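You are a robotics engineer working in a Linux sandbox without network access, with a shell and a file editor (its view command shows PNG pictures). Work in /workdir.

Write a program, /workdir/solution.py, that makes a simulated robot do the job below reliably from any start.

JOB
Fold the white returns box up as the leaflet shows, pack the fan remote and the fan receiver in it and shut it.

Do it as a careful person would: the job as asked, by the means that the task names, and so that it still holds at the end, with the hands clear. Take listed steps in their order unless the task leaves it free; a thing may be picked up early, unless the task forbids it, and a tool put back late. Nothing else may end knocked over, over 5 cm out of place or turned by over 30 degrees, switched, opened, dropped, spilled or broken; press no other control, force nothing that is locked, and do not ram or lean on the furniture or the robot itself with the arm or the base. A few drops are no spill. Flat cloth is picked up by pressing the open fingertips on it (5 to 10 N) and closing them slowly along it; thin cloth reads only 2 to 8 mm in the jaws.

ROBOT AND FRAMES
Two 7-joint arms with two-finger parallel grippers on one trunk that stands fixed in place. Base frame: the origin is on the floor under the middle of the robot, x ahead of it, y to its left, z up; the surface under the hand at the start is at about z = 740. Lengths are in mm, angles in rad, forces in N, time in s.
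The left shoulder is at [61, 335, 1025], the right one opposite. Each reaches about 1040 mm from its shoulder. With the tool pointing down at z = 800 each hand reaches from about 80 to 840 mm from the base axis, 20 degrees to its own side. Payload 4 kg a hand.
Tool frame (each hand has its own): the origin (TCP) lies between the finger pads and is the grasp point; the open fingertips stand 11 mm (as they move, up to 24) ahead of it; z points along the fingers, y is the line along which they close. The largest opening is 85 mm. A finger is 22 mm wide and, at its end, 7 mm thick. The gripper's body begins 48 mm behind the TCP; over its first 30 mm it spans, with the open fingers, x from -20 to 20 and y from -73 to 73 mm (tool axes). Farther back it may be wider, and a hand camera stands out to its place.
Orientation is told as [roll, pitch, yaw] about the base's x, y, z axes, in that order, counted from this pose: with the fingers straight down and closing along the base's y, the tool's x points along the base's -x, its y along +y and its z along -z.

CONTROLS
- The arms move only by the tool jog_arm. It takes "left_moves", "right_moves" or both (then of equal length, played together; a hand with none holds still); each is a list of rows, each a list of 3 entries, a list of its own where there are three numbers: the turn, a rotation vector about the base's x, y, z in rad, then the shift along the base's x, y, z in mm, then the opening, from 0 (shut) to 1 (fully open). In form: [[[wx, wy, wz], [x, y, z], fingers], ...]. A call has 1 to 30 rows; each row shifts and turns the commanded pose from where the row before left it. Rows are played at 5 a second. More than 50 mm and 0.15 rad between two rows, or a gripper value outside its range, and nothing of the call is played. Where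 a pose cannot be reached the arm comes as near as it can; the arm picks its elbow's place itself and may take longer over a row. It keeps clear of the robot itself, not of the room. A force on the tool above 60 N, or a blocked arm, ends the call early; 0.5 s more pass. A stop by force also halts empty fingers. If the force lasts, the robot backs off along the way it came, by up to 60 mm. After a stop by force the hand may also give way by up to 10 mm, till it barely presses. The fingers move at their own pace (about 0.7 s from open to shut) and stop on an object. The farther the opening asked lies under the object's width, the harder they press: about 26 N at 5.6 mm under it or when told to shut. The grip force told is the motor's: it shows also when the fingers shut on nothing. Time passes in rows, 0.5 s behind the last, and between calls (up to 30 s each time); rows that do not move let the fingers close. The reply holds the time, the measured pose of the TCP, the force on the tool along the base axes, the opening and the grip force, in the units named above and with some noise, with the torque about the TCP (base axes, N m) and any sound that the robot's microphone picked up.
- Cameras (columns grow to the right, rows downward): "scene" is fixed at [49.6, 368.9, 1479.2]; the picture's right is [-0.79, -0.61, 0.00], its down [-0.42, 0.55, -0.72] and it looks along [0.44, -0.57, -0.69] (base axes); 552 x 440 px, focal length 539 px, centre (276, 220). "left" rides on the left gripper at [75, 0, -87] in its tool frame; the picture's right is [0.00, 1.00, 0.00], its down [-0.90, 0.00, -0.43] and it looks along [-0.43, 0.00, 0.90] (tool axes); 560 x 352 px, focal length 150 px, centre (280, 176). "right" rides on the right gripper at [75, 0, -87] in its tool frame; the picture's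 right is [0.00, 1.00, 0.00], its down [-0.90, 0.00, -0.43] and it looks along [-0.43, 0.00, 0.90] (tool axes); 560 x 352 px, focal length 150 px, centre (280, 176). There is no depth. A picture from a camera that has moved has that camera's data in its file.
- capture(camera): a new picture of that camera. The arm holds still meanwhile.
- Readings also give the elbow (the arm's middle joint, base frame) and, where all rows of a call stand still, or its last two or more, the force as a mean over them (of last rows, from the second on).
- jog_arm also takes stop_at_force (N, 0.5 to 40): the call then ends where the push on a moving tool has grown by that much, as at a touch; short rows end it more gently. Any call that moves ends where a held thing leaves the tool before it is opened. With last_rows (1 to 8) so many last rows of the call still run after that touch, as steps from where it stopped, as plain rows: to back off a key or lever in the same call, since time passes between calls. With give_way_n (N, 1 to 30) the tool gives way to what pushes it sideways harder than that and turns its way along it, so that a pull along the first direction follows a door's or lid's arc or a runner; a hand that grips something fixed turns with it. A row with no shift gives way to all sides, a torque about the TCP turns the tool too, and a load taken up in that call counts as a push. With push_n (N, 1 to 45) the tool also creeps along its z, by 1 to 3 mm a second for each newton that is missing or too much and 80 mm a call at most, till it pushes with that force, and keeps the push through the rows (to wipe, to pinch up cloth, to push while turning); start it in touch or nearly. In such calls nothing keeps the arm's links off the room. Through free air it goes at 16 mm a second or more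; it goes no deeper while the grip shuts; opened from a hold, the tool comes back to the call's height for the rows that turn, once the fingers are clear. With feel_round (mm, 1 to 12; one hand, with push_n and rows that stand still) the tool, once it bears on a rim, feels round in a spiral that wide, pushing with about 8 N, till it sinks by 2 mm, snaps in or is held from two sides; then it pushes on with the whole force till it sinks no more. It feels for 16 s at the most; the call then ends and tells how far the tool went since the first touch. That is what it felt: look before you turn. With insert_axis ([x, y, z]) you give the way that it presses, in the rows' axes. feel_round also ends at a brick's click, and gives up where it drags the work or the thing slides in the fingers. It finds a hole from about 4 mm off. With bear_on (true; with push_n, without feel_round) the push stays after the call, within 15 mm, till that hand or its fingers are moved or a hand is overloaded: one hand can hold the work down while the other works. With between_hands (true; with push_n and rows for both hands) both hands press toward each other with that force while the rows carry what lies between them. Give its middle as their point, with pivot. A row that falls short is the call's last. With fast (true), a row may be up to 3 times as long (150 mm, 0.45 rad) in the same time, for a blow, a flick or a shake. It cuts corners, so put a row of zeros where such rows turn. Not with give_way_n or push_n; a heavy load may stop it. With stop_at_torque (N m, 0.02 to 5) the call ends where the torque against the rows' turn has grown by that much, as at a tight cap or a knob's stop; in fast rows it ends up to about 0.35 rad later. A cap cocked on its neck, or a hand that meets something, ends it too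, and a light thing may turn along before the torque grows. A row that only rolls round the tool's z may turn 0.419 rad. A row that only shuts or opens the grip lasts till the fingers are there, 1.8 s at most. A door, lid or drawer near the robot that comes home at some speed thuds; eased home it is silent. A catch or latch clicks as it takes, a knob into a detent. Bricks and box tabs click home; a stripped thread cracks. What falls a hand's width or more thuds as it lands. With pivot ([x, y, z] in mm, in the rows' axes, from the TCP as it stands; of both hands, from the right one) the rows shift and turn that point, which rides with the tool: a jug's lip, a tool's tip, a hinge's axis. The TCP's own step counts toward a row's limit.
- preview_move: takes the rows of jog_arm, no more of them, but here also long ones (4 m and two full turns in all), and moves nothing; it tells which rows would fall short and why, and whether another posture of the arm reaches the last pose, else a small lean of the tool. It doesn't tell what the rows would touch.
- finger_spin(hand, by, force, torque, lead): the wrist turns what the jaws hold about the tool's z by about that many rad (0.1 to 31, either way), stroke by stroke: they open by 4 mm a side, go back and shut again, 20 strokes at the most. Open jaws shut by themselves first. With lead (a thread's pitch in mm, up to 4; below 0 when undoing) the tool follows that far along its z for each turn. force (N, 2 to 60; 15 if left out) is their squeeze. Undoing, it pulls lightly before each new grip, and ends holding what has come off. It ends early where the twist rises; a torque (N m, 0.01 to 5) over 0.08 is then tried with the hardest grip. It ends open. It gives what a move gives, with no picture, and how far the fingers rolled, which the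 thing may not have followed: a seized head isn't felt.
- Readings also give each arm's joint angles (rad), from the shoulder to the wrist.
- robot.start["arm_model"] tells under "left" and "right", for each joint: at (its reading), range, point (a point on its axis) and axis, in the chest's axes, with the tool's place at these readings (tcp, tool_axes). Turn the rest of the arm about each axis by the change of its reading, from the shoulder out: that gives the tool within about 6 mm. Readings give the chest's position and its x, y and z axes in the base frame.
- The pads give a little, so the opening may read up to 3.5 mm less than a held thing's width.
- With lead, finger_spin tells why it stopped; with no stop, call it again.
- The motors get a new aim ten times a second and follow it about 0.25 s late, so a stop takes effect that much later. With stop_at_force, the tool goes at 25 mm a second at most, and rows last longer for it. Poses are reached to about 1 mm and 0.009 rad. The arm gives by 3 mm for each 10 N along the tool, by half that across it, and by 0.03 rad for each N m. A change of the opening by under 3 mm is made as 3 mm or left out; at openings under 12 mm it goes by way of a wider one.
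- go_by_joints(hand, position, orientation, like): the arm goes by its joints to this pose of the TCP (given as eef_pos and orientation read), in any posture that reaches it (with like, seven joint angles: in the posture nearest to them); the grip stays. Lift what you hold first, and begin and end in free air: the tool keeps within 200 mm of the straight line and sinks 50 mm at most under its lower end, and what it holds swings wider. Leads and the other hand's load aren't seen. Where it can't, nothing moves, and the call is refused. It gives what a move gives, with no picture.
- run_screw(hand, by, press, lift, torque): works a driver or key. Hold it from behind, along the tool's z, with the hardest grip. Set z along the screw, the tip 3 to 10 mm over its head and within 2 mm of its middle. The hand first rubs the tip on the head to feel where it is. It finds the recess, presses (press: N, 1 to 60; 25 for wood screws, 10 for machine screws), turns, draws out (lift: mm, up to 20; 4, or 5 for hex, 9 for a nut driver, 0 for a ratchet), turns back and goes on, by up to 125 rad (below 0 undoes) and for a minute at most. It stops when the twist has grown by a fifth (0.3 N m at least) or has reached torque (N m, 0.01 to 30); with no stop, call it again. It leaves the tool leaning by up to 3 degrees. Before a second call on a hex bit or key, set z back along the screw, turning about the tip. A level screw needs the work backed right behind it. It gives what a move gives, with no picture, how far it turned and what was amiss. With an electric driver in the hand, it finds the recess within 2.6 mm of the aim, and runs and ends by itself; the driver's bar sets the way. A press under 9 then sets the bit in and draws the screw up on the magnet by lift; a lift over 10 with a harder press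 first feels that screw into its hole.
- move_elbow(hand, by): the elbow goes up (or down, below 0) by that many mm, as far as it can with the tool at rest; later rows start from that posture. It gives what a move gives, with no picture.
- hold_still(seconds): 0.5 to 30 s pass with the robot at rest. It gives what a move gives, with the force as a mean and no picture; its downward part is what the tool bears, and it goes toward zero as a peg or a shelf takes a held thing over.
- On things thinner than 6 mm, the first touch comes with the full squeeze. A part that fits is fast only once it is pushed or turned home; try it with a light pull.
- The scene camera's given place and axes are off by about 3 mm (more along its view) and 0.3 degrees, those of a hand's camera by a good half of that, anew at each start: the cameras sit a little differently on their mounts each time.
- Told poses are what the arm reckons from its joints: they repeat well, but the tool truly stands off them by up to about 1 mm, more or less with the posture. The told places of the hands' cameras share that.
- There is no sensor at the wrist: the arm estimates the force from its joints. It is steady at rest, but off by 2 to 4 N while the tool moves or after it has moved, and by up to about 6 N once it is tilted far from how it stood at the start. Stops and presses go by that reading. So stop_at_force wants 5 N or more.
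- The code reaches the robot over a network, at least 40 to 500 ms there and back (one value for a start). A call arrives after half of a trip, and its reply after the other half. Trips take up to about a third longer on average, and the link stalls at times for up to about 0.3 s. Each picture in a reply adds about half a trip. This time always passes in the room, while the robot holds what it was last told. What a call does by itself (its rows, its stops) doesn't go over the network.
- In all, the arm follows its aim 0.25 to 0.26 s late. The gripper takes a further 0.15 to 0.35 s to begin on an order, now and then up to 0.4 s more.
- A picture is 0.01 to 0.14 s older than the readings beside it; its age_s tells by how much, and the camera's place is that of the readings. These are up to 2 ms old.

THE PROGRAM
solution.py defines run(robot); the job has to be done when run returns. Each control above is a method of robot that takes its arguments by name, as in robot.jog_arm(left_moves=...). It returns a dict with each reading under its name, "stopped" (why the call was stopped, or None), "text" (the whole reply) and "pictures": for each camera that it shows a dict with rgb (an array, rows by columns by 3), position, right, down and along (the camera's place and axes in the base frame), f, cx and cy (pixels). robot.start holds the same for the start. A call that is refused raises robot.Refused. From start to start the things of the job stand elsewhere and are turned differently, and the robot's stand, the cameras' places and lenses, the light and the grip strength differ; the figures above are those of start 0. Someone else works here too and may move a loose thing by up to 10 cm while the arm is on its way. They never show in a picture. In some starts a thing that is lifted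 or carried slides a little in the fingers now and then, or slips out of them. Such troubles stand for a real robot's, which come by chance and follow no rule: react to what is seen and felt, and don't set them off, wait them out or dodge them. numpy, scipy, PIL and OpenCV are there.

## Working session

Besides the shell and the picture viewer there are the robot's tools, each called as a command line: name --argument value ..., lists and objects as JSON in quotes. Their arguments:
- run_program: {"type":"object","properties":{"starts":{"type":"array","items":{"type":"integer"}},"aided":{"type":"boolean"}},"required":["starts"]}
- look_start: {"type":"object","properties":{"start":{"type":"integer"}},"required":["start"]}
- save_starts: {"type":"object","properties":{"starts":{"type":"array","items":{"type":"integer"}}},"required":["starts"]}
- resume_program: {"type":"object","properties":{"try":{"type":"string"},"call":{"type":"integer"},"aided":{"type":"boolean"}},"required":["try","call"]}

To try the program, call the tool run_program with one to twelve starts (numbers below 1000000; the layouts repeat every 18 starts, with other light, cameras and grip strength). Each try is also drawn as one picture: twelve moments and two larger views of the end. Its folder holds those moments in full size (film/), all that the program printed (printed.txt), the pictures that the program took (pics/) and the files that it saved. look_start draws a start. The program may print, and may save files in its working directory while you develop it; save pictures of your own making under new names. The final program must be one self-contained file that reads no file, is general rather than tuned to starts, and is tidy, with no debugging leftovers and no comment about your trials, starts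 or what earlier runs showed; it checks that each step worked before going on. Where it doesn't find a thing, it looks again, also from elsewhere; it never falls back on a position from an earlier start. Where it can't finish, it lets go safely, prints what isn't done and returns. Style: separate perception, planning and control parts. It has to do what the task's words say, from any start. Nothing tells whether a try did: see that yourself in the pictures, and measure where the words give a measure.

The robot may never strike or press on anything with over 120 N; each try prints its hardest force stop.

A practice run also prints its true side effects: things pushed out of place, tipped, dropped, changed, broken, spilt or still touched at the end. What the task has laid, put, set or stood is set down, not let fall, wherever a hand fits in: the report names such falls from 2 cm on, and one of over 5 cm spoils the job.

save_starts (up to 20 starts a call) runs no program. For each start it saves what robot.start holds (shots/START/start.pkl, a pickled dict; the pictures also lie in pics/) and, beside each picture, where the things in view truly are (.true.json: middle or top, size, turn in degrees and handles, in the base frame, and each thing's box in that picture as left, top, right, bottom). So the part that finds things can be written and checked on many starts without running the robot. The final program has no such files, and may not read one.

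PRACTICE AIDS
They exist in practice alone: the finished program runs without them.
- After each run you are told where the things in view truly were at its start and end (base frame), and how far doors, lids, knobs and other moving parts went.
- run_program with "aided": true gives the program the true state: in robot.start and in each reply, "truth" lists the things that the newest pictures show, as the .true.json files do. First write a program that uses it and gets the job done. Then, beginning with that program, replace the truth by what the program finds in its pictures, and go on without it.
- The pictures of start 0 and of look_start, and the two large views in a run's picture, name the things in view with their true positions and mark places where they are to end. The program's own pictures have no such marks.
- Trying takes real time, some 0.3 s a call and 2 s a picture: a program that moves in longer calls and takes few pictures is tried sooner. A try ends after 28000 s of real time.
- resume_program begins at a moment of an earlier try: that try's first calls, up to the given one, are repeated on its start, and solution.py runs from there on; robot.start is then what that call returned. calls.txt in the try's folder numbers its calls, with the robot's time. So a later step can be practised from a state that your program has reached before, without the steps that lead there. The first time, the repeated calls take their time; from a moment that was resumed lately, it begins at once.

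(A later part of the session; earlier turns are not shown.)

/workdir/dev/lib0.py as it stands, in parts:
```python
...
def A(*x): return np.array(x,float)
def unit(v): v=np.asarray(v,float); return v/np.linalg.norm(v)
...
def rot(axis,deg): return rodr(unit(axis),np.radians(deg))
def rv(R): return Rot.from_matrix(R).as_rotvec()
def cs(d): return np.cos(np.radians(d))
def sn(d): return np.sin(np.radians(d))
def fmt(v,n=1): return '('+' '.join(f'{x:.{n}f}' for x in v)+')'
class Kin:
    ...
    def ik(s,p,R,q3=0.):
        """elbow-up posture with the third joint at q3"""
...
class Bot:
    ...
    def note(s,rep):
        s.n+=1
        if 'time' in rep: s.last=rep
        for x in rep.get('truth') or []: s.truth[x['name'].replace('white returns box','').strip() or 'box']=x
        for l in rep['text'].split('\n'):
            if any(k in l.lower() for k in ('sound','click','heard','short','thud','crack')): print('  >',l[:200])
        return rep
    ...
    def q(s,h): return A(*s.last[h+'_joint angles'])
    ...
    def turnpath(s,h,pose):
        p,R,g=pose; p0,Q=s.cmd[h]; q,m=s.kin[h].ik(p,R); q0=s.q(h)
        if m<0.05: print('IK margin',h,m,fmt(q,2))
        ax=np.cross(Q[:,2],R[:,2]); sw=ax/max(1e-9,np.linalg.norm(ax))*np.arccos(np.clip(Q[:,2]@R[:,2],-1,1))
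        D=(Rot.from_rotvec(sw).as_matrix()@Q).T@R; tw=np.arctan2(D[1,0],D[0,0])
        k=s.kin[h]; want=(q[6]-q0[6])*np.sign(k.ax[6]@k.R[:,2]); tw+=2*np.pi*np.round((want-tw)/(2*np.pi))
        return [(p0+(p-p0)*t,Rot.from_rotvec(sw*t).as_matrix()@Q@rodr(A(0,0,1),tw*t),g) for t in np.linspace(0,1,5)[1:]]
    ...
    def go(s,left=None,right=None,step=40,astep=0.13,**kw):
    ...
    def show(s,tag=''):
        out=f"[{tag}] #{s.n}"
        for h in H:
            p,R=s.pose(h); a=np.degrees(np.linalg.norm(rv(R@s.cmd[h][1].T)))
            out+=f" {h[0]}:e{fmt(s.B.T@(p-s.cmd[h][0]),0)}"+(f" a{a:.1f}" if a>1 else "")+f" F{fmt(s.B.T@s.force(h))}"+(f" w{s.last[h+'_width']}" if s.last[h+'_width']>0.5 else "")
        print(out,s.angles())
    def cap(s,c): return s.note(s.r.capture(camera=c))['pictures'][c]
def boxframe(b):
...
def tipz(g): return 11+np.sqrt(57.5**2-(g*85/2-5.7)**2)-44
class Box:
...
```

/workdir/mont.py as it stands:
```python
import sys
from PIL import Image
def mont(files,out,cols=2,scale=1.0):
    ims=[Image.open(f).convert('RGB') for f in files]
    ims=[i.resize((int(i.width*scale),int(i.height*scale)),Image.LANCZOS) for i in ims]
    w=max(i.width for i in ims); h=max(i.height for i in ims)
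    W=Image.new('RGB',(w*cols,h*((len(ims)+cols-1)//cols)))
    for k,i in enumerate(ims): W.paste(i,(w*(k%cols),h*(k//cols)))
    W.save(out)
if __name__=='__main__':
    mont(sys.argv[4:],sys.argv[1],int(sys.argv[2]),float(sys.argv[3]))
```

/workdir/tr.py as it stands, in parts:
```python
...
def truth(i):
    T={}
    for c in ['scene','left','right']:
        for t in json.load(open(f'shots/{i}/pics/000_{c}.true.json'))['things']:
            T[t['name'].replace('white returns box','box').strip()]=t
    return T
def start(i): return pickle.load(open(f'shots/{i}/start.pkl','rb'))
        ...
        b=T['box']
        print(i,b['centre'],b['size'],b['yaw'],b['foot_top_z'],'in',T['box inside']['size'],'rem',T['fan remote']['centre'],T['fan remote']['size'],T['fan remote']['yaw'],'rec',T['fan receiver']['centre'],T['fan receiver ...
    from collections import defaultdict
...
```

```bash
cd /workdir; MUJOCO_GL=egl python3 -c "
import mujoco
m=mujoco.MjModel.from_xml_string('<mujoco><worldbody><geom size=\"1\"/></worldbody></mujoco>')
r=mujoco.Renderer(m);print('egl ok')" 2>&1 | tail -1;  MUJOCO_GL=osmesa python3 -c "
import mujoco
m=mujoco.MjModel.from_xml_string('<mujoco><worldbody><geom size=\"1\"/></worldbody></mujoco>')
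r=mujoco.Renderer(m);print('osmesa ok')" 2>&1 | tail -1
```

```text
AttributeError: 'NoneType' object has no attribute 'eglQueryString'
AttributeError: 'NoneType' object has no attribute 'glGetError'
```

```bash
cd /workdir
cat > top.py <<'E'
from tr import *
import cv2
from PIL import Image
def rect(p,xs,ys,z=740):
    Y,X=np.meshgrid(ys,xs)
    P=np.dstack([X,Y,X*0+z])-np.array(p['position'])
    d=P@np.array(p['along']); x=P@np.array(p['right'])/d*p['f']+p['cx']-.5; y=P@np.array(p['down'])/d*p['f']+p['cy']-.5
    return cv2.remap(p['rgb'],x.astype('f4'),y.astype('f4'),cv2.INTER_LINEAR)
if __name__=='__main__':
    out=[]
    for i in range(18):
        im=rect(start(i)['pictures']['scene'],np.arange(900,150,-2.5),np.arange(500,-800,-2.5)).copy()
        for x in range(200,900,100): cv2.line(im,(0,int((900-x)/2.5)),(520,int((900-x)/2.5)),(255,0,0) if x in(300,600) else (90,90,255),1); cv2.putText(im,str(x),(0,int((900-x)/2.5)),0,.35,(0,255,0))
        for y in range(-600,500,200): cv2.line(im,(int((500-y)/2.5),0),(int((500-y)/2.5),300),(255,0,0) if y==0 else (90,90,255),1)
        cv2.putText(im,str(i),(480,25),0,.8,(0,255,0),2); out.append(im)
    Image.fromarray(np.vstack([np.hstack(out[k:k+3]) for k in range(0,18,3)])).save('v/m.png')
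E
python3 top.py
```

```text
(no output)
```

View /workdir/v/m.png

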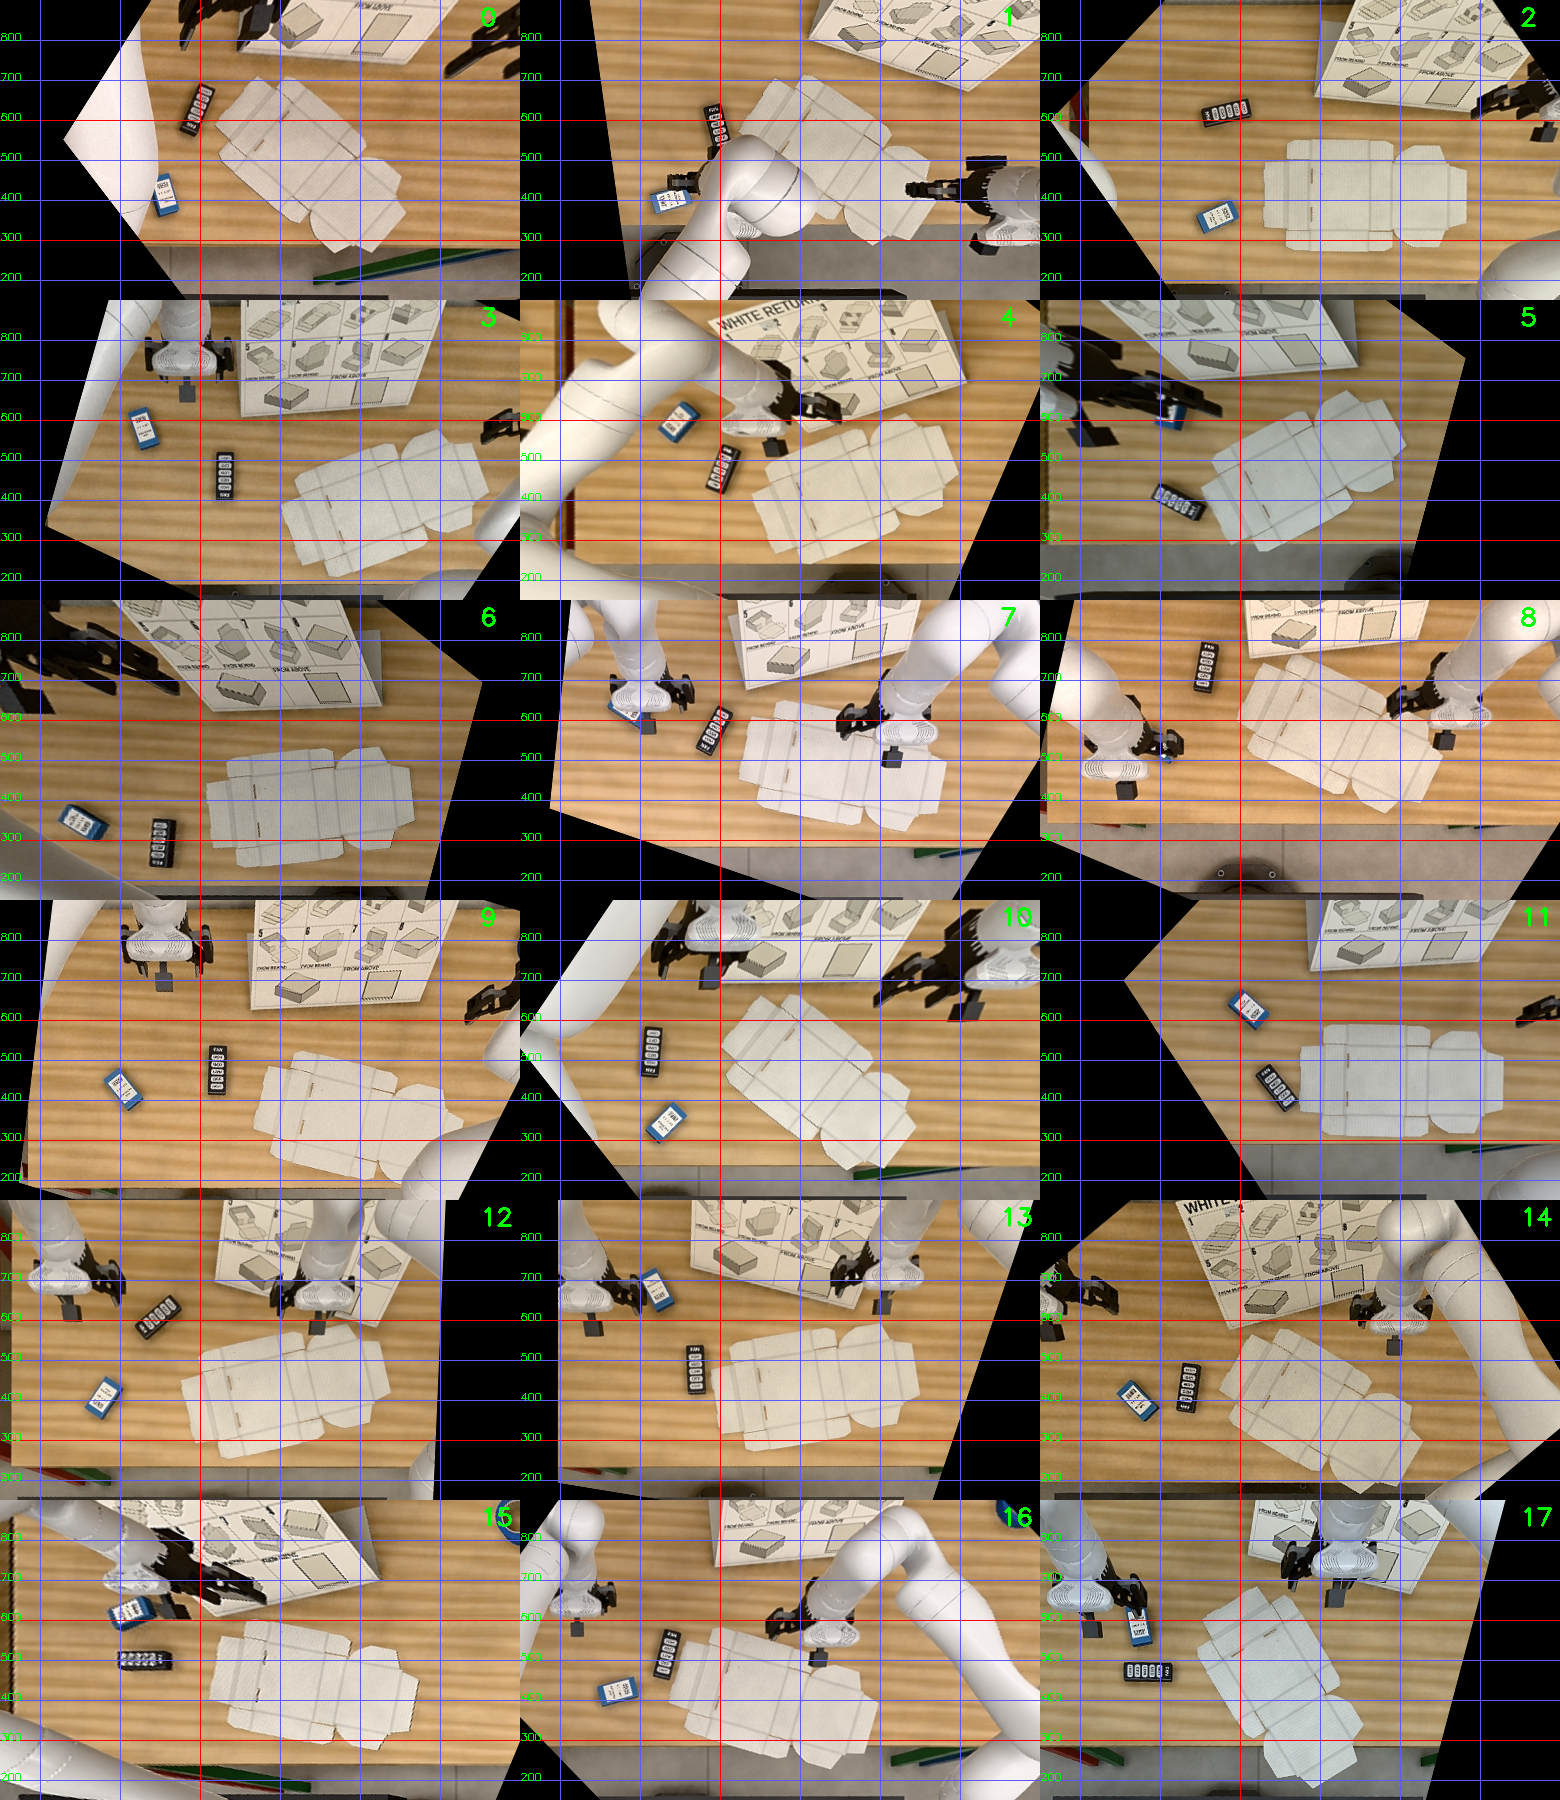

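```bash
cd /workdir
cat > dev/sk.py <<'E'
UP=A(0,0,1); DN=A(0,0,-1)
class W:
    """waypoint builder"""
def way(pose,speed=200): return tuple(pose[:3])+(speed,)
def play(b,left=None,right=None,**kw):
    Wp={h:w for h,w in (('left',left),('right',right)) if w is not None}
    Wp={h:([w] if isinstance(w,tuple) else w) for h,w in Wp.items()}
    out={h:[] for h in Wp}; cur={h:b.cmd[h]+(b.g[h],) for h in Wp}
    for i in range(max(map(len,Wp.values()))):
        n=1; seg={}
        for h in Wp:
            w=Wp[h][min(i,len(Wp[h])-1)]; sp=w[3] if len(w)>3 else 200
            r=rv(w[1]@cur[h][1].T); d=w[0]-cur[h][0]
            roll=np.linalg.norm(np.cross(r,cur[h][1][:,2]))<1e-6 and np.linalg.norm(d)<1e-6
            n=max(n,int(np.ceil(np.linalg.norm(d)*5/sp-1e-6)),int(np.ceil(np.linalg.norm(r)/0.145))); seg[h]=(r,d,cur[h],w[2]); cur[h]=w[:3]
        for h,(r,d,c,g) in seg.items():
            out[h]+=[(c[0]+d*k/n,Rot.from_rotvec(r*k/n).as_matrix()@c[1],g) for k in range(1,n+1)]
    return b.go(step=49.9,astep=0.1499,**out,**kw)
def tool(tip,z=DN,cam=(1,0,0),g=0.,off=(0,0,0),speed=200):
    z=unit(z); x=A(*cam); x=unit(x-z*(z@x)); R=np.column_stack([x,np.cross(z,x),z])
    return (A(*tip)-R@(A(*off)+A(0,0,tipz(g))),R,g,speed)
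def BT(X,tip,z=DN,cam=(1,0,0),g=0.,off=(0,0,0),speed=200): return tool(X.P(*tip),X.B@A(*z),X.B@A(*cam),g,off,speed)
def up(pose,dz,speed=200): return (pose[0]+UP*dz,pose[1],pose[2],speed)
def rise(b,h,z,speed=200):
    p,R=b.cmd[h]; return (A(p[0],p[1],max(p[2],740+z)),R,b.g[h],speed)
def see(b,cam='scene'):
    b.cap(cam); t=b.truth; 
    c=A(*t['box']['centre']); yaw=t['box']['yaw']
    b.B=rot(UP,yaw); return Box(A(c[0],c[1],740),b.B)
def lean(d,deg): return -A(*d)*sn(deg)+DN*cs(deg)
def move_item(b,h,c,yaw,width,to,toyaw):
    best=max((b.kin[h].ik(*tool((c[0],c[1],745),cam=(cs(a),sn(a),0),g=.8)[:2])[1].clip(-9,.4)+b.kin[h].ik(*tool((to[0],to[1],745),cam=(cs(e),sn(e),0),g=.8)[:2])[1].clip(-9,.4)-abs((a-e+180)%360-180)/900,a,e) for a in (yaw,yaw+180) for e in (toyaw,toyaw+180))
    _,a,e=best; g=(width-8)/85; go=(width+24)/85
    at=tool((c[0],c[1],745),cam=(cs(a),sn(a),0),g=g); end=tool((to[0],to[1],745),cam=(cs(e),sn(e),0),g=g)
    G=lambda p,g:(p[0],p[1],g,p[3])
    play(b,**{h:b.turnpath(h,G(up(at,60),go)[:3])+[G(up(at,0,120),go),at,at,at]}); b.show('grip')
    play(b,**{h:[up(at,25,80)]})
    play(b,**{h:b.turnpath(h,up(end,25)[:3])+[up(end,0,60),G(end,go),G(end,go),G(up(end,120),go)]})
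def drag(b,X,Y):
    pts={'left':((0,-100),(0,-1,0)),'right':((0,170),(0,1,0))}
    def pose(F,h,z,speed=200):
        (u,v),d=pts[h]; return BT(F,(u,v,z),lean(d,15),(-1,0,0),speed=speed)
    play(b,**{h:b.turnpath(h,pose(X,h,100)[:3])+[pose(X,h,15),pose(X,h,0,40)] for h in H}); b.show('on')
    r=rv(Y.B@X.B.T); c0=X.P(0,50,0); c1=Y.P(0,50,0); Fs=[]
    for t in np.linspace(0,1,7)[1:]:
        B=Rot.from_rotvec(r*t).as_matrix()@X.B; Fs.append(Box(c0+(c1-c0)*t-B@A(0,50,0),B))
    play(b,**{h:[pose(F,h,0,120) for F in Fs]+[pose(Y,h,0)]*2+[pose(Y,h,20,80),pose(Y,h,130)] for h in H})
def hold_pose(X,u,v,d,z,speed=200,tilt=22,cam=(-1,0,0)): return BT(X,(u,v,z),lean(d,tilt),cam,speed=speed)
def hold(b,h,X,u,v,d,depth=20,**k):
    return b.turnpath(h,hold_pose(X,u,v,d,100,**k)[:3])+[hold_pose(X,u,v,d,16,**k),hold_pose(X,u,v,d,6-depth,50,**k)]
def flat_fold(b,h,X,o,out,L,amax,wait,slide=A(0,0,0),pre=9):
    """o: point on the crease (u,v), out: direction of the flat panel"""
    o=A(o[0],o[1],0); out=A(*out)
    F=lambda s,z,speed,sh=0: BT(X,o+out*s+UP*z+sh,DN,out,off=(-11,0,0),speed=speed)
    p=b.turnpath(h,F(L+7,90,200)[:3])+[F(L+7,10,200),F(L+6,-1.5,40),F(L-pre,-1.5,30),F(L-pre,-1.5,30)]
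    p+=[F((L-pre)*cs(a),L*sn(a),30) for a in (6,12,18)]+[F(L+6,L*sn(18)-4,50),F(L+6,-1.5,60)]
    play(b,**{h:p}); see(b); b.show('pried')
    p=[F(L-7,-1.5,30)]*2+[F((L-7+a/20)*cs(a),(L-7+a/20)*sn(a)-1,45) for a in (8,16,26,38,50,62)]
    r=L-12
    arc=lambda a,speed,k=1: F(r*cs(a)+1.5*sn(a),1.5+r*sn(a)-1.5*cs(a),speed,slide*k)
    p+=[arc(80,70,.5)]+[arc(a,70) for a in np.linspace(95,amax,4)]
    play(b,**{h:p})
    if wait: b.note(b.r.hold_still(seconds=wait))
    see(b); b.show('folded')
    play(b,**{h:[arc(a,90) for a in np.linspace(amax,80,5)[1:]]+[F(32,r,90,slide),F(32,100,200,slide)]}); see(b); b.show('released')
def ear_fold(b,h,X,su,sv,side,amax=175,r=42):
    hinge=A(su*(86.5+44/np.tan(np.radians(side))),sv*73.2,0)
    def F(a,z=36,speed=110):
        d=A(-su*sn(a),sv*cs(a),0); m=A(-su*cs(a),-sv*sn(a),0)
        return BT(X,hinge+d*r-m*(1.5+11*abs(m[0])+15*abs(m[1]))+UP*z,DN,(su,0,0),speed=speed)
    play(b,**{h:b.turnpath(h,F(-22,95)[:3])+[F(-22,speed=200)]+[F(a) for a in np.linspace(0,amax,8)]+[F(amax)]*3}); see(b); b.show('ear')
    play(b,**{h:[F(a) for a in np.linspace(amax,70,5)[1:]]+[F(70,95,200)]}); see(b); b.show('released')
E
cat > dev/e6.py <<'E'
import time
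def run(robot):
    b=Bot(robot); X=see(b); t0=time.time()
    its=sorted([(b.truth[k],w) for k,w in (('fan remote',45),('fan receiver',50))],key=lambda t:-t[0]['centre'][1])
    xs=[420,570] if its[0][0]['centre'][0]<its[1][0]['centre'][0] else [570,420]
    for (t,w),x in zip(its,xs): move_item(b,'left',t['centre'],t['yaw']+90,w,(x,300),0)
    X=see(b); drag(b,X,Box(A(440,30,740),rot(UP,180))); X=see(b); print(X.o,b.truth['box']['yaw'],b.last['time'],time.time()-t0)
    play(b,left=hold(b,'left',X,0,-35,(0,-1,0))); b.show('hold')
    for su in (1,-1):
        flat_fold(b,'right',X,(su*86.5,-20),(su,0,0),53.3,137,5,slide=A(0,60,0)); X=see(b); print(X.o,b.truth['box']['yaw'],b.last['time'],time.time()-t0)
    for su,k in ((-1,'left side'),(1,'right side')): ear_fold(b,'right',X,su,1,b.truth[k]['now'])
    print(fmt(b.q('left'),2),fmt(b.q('right'),2),b.last['time'],time.time()-t0)
E
cat dev/lib0.py dev/sk.py dev/e6.py > solution.py
```

```text
(no output)
```

run_program --starts '[16,7]' --aided true

```text
start 16: the program crashed; ended at 80 s after 30 calls; force stops 0; side effects: returns box is still touched; picture: runs/012_start16/film.png
truly, at the start (base frame, mm): white returns box middle [421.0, -76.0, 741.0], turned 164.0 degrees; fan remote middle [515.0, 131.0, 748.0], turned -104.0 degrees; white returns box inside top [421.0, -77.0, 743.0], turned 164.0 degrees; fan receiver middle [423.0, 253.0, 749.0], turned 15.0 degrees; white returns box left side middle [530.0, -108.0, 741.0], turned to -0.0 degrees (shut 90.0, open 0.0); white returns box back wall middle [392.0, -175.0, 741.0], turned to -0.0 degrees (shut 90.0, open 0.0); white returns box front wall middle [450.0, 23.0, 741.0], turned to -0.0 degrees (shut 90.0, open 0.0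); white returns box left back ear middle [501.0, -206.0, 741.0], turned to 0.0 degrees (shut 90.0, open 0.0); white returns box left front ear middle [559.0, -9.0, 741.0], turned to -0.0 degrees (shut 90.0, open 0.0); white returns box wall top middle [459.0, 52.0, 741.0], turned to -0.0 degrees (shut 90.0, open 0.0); white returns box right side middle [313.0, -44.0, 741.0], turned to -0.0 degrees (shut 90.0, open 0.0); white returns box inner wall middle [467.0, 80.0, 741.0], turned to -0.0 degrees (shut 90.0, open 0.0); white returns box right back ear middle [284.0, -142.0, 741.0], turned to 0.0 degrees (shut 90.0, open 0.0); white returns box right front ear middle [342.0, 54.0, 741.0], turned to -0.0 degrees (shut 90.0, open 0.0); white returns box lid middle [365.0, -269.0, 741.0], turned to -0.0 degrees (shut 90.0, open 0.0); white returns box left lid wing middle [462.0, -301.0, 741.0], turned to 0.0 degrees (shut 90.0, open 0.0)
truly, at the end (base frame, mm): white returns box middle [443.0, 12.0, 741.0], turned 176.0 degrees; fan remote middle [571.0, 300.0, 748.0], turned -90.0 degrees; white returns box inside top [443.0, 10.0, 743.0], turned 176.0 degrees; fan receiver middle [419.0, 299.0, 749.0], turned 90.0 degrees; white returns box front wall middle [451.0, 115.0, 742.0], turned to 0.0 degrees (shut 90.0, open 0.0); white returns box wall top middle [453.0, 145.0, 742.0], turned to 0.2 degrees (shut 90.0, open 0.0); white returns box inner wall middle [455.0, 174.0, 742.0], turned to 0.0 degrees (shut 90.0, open 0.0); white returns box right side middle [330.0, 20.0, 742.0], turned to 0.6 degrees (shut 90.0, open 0.0); white returns box left side middle [556.0, 4.0, 741.0], turned to 0.0 degrees (shut 90.0, open 0.0); white returns box right front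 ear middle [338.0, 122.0, 742.0], turned to 0.0 degrees (shut 90.0, open 0.0); white returns box left front ear middle [563.0, 106.0, 742.0], turned to 0.1 degrees (shut 90.0, open 0.0); white returns box left back ear middle [548.0, -99.0, 742.0], turned to 0.0 degrees (shut 90.0, open 0.0); white returns box back wall middle [436.0, -91.0, 741.0], turned to 0.0 degrees (shut 90.0, open 0.0); white returns box right back ear middle [323.0, -82.0, 742.0], turned to 0.0 degrees (shut 90.0, open 0.0); white returns box left lid wing middle [530.0, -200.0, 742.0], turned to 0.0 degrees (shut 90.0, open 0.0); white returns box lid middle [429.0, -189.0, 741.0], turned to -0.0 degrees (shut 90.0, open 0.0)
truly, parts that move: white returns box left side turns from 90 (shut) to 0 (open) degrees: -0 at the start, -0 to -0 on the way, 0 at the end; white returns box back wall turns from 90 (shut) to 0 (open) degrees: -0 at the start, -0 to -0 on the way, 0 at the end; white returns box front wall turns from 90 (shut) to 0 (open) degrees: -0 at the start, -0 to -0 on the way, 0 at the end; white returns box left back ear turns from 90 (shut) to 0 (open) degrees: 0 at the start, 0 to 0 on the way, 0 at the end; white returns box left front ear turns from 90 (shut) to 0 (open) degrees: -0 at the start, -0 to 0.1 on the way, 0.1 at the end; white returns box wall top turns from 90 (shut) to 0 (open) degrees: -0 at the start, -0 to 0.2 on the way, 0.2 at the end; white returns box right side turns from 90 (shut) to 0 (open) degrees: -0 at the start, -0 to 0.6 on the way, 0.6 at the end; white returns box inner wall turns from 90 (shut) to 0 (open) degrees: -0 at the start, -0 to -0 on the way, 0 at the end
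 1 16) F(4.7 -4.3 36.2) r:e(2 1 3) F(0.5 -0.4 -0.4) RS=0.6
[folded] #27 l:e(-2 1 16) F(4.6 -3.9 36.0) r:e(2 1 3) F(-0.2 -0.3 1.1) RS=0.6
[released] #29 l:e(-2 1 16) F(4.6 -3.9 36.1) r:e(2 1 3) F(0.6 -0.1 -1.3) RS=0.6
[443.  12. 740.] 176.0 80.2 283.89077639579773
solution.py:180: RuntimeWarning: divide by zero encountered in scalar divide
  hinge=A(su*(86.5+44/np.tan(np.radians(side))),sv*73.2,0)
solution.py:108: RuntimeWarning: invalid value encountered in matmul
  def P(s,u,v,z): return s.o+s.B@A(u,v,z)
  r = _umath_linalg.det(a, signature=signature)
Traceback (most recent call last):
  File "solution.py", line 196, in run
    for su,k in ((-1,'left side'),(1,'right side')): ear_fold(b,'right',X,su,1,b.truth[k]['now'])
                                                     ~~~~~~~~^^^^^^^^^^^^^^^^^^^^^^^^^^^^^^^^^^^^
  File "solution.py", line 184, in ear_fold
    play(b,**{h:b.turnpath(h,F(-22,95)[:3])+[F(-22,speed=200)]+[F(a) for a in np.linspace(0,amax,8)]+[F(amax)]*3}); see(b); b.show('ear')
                ~~~~~~~~~~^^^^^^^^^^^^^^^^^
  File "solution.py", line 60, in turnpath
    p,R,g=pose; p0,Q=s.cmd[h]; q,m=s.kin[h].ik(p,R); q0=s.q(h)
                                   ~~~~~~~~~~~^^^^^
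  File "solution.py", line 33, in ik
    t,Q,P,X=s.fk(q); e=np.r_[(p-t)/300,rv(R@Q.T)]
                                       ~~^^^^^^^
  File "solution.py", line 11, in rv
    def rv(R): return Rot.from_matrix(R).as_rotvec()
                      ~~~~~~~~~~~~~~~^^^
  File "scipy/spatial/transform/_rotation.pyx", line 1159, in scipy.spatial.transform._rotation.Rotation.from_matrix
numpy.linalg.LinAlgError: SVD did not converge

start 7: the program crashed; ended at 89 s after 31 calls; force stops 0; side effects: returns box is still touched; picture: runs/012_start7/film.png
truly, at the start (base frame, mm): white returns box middle [500.0, -250.0, 741.0], turned 169.0 degrees; fan remote middle [578.0, 10.0, 748.0], turned 62.0 degrees; white returns box inside top [500.0, -251.0, 743.0], turned 169.0 degrees; fan receiver middle [631.0, 224.0, 749.0], turned -33.0 degrees; white returns box back wall middle [480.0, -351.0, 741.0], turned to -0.0 degrees (shut 90.0, open 0.0); white returns box right side middle [389.0, -227.0, 741.0], turned to -0.0 degrees (shut 90.0, open 0.0); white returns box right back ear middle [369.0, -328.0, 741.0], turned to 0.0 degrees (shut 90.0, open 0.0); white returns box inner wall middle [533.0, -90.0, 741.0], turned to -0.0 degrees (shut 90.0, open 0.0); white returns box front wall middle [521.0, -149.0, 741.0], turned to -0.0 degrees (shut 90.0, open 0.0); white returns box left side middle [611.0, -272.0, 741.0], turned to -0.0 degrees (shut 90.0, open 0.0); white returns box left back ear middle [591.0, -373.0, 741.0], turned to 0.0 degrees (shut 90.0, open 0.0); white returns box lid middle [460.0, -447.0, 741.0], turned to 0.0 degrees (shut 90.0, open 0.0); white returns box right front ear middle [410.0, -127.0, 741.0],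 turned to -0.0 degrees (shut 90.0, open 0.0); white returns box wall top middle [527.0, -119.0, 741.0], turned to -0.0 degrees (shut 90.0, open 0.0); white returns box right lid wing middle [360.0, -430.0, 741.0], turned to 0.0 degrees (shut 90.0, open 0.0); white returns box left front ear middle [631.0, -172.0, 741.0], turned to -0.0 degrees (shut 90.0, open 0.0)
truly, at the end (base frame, mm): white returns box middle [466.0, -7.0, 741.0], turned 175.0 degrees; fan remote middle [420.0, 300.0, 748.0], turned 89.0 degrees; white returns box inside top [466.0, -9.0, 743.0], turned 175.0 degrees; fan receiver middle [571.0, 299.0, 749.0], turned -90.0 degrees; white returns box front wall middle [475.0, 95.0, 742.0], turned to 0.0 degrees (shut 90.0, open 0.0); white returns box wall top middle [478.0, 125.0, 742.0], turned to -0.1 degrees (shut 90.0, open 0.0); white returns box inner wall middle [481.0, 154.0, 742.0], turned to 0.1 degrees (shut 90.0, open 0.0); white returns box right side middle [353.0, 3.0, 742.0], turned to 0.0 degrees (shut 90.0, open 0.0); white returns box left side middle [579.0, -18.0, 741.0], turned to 0.0 degrees (shut 90.0, open 0.0); white returns box right front ear middle [363.0, 105.0, 742.0], turned to 0.0 degrees (shut 90.0, open 0.0); white returns box left front ear middle [588.0, 84.0, 742.0], turned to 0.0 degrees (shut 90.0, open 0.0); white returns box left back ear middle [569.0, -120.0, 742.0], turned to 0.0 degrees (shut 90.0, open 0.0); white returns box back wall middle [456.0, -110.0, 741.0], turned to 0.0 degrees (shut 90.0, open 0.0); white returns box right back ear middle [344.0, -99.0, 742.0], turned to 0.0 degrees (shut 90.0, open 0.0); white returns box left lid wing middle [549.0, -221.0, 742.0], turned to 0.1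 degrees (shut 90.0, open 0.0); white returns box lid middle [447.0, -208.0, 741.0], turned to -0.0 degrees (shut 90.0, open 0.0)
truly, parts that move: white returns box back wall turns from 90 (shut) to 0 (open) degrees: -0 at the start, -0 to -0 on the way, 0 at the end; white returns box right side turns from 90 (shut) to 0 (open) degrees: -0 at the start, -0 to 0.1 on the way, 0 at the end; white returns box right back ear turns from 90 (shut) to 0 (open) degrees: 0 at the start, 0 to 0 on the way, 0 at the end; white returns box inner wall turns from 90 (shut) to 0 (open) degrees: -0 at the start, -0 to 0.1 on the way, 0.1 at the end; white returns box front wall turns from 90 (shut) to 0 (open) degrees: -0 at the start, -0 to -0 on the way, 0 at the end; white returns box left side turns from 90 (shut) to 0 (open) degrees: -0 at the start, -0 to 1.7 on the way, 0 at the end; white returns box left back ear turns from 90 (shut) to 0 (open) degrees: 0 at the start, 0 to 0 on the way, 0 at the end; white returns box lid turns from 90 (shut) to 0 (open) degrees: 0 at the start, 0 to 0 on the way, -0 at the end
998
[pried] #25 l:e(-3 2 17) F(2.5 -1.4 31.7) r:e(1 2 2) F(2.7 1.3 1.9) 
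[folded] #28 l:e(-3 2 17) F(2.3 -1.0 31.6) r:e(1 2 3) F(-0.4 -0.0 -0.5) 
[released] #30 l:e(-3 2 17) F(2.2 -0.8 31.5) r:e(1 2 3) F(1.4 1.1 1.1) 
[466.  -7. 740.] 175.0 88.2 316.2143065929413
solution.py:180: RuntimeWarning: divide by zero encountered in scalar divide
  hinge=A(su*(86.5+44/np.tan(np.radians(side))),sv*73.2,0)
solution.py:108: RuntimeWarning: invalid value encountered in matmul
  def P(s,u,v,z): return s.o+s.B@A(u,v,z)
  r = _umath_linalg.det(a, signature=signature)
Traceback (most recent call last):
  File "solution.py", line 196, in run
    for su,k in ((-1,'left side'),(1,'right side')): ear_fold(b,'right',X,su,1,b.truth[k]['now'])
                                                     ~~~~~~~~^^^^^^^^^^^^^^^^^^^^^^^^^^^^^^^^^^^^
  File "solution.py", line 184, in ear_fold
    play(b,**{h:b.turnpath(h,F(-22,95)[:3])+[F(-22,speed=200)]+[F(a) for a in np.linspace(0,amax,8)]+[F(amax)]*3}); see(b); b.show('ear')
                ~~~~~~~~~~^^^^^^^^^^^^^^^^^
  File "solution.py", line 60, in turnpath
    p,R,g=pose; p0,Q=s.cmd[h]; q,m=s.kin[h].ik(p,R); q0=s.q(h)
                                   ~~~~~~~~~~~^^^^^
  File "solution.py", line 33, in ik
    t,Q,P,X=s.fk(q); e=np.r_[(p-t)/300,rv(R@Q.T)]
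                                       ~~^^^^^^^
  File "solution.py", line 11, in rv
    def rv(R): return Rot.from_matrix(R).as_rotvec()
                      ~~~~~~~~~~~~~~~^^^
  File "scipy/spatial/transform/_rotation.pyx", line 1159, in scipy.spatial.transform._rotation.Rotation.from_matrix
numpy.linalg.LinAlgError: SVD did not converge
```

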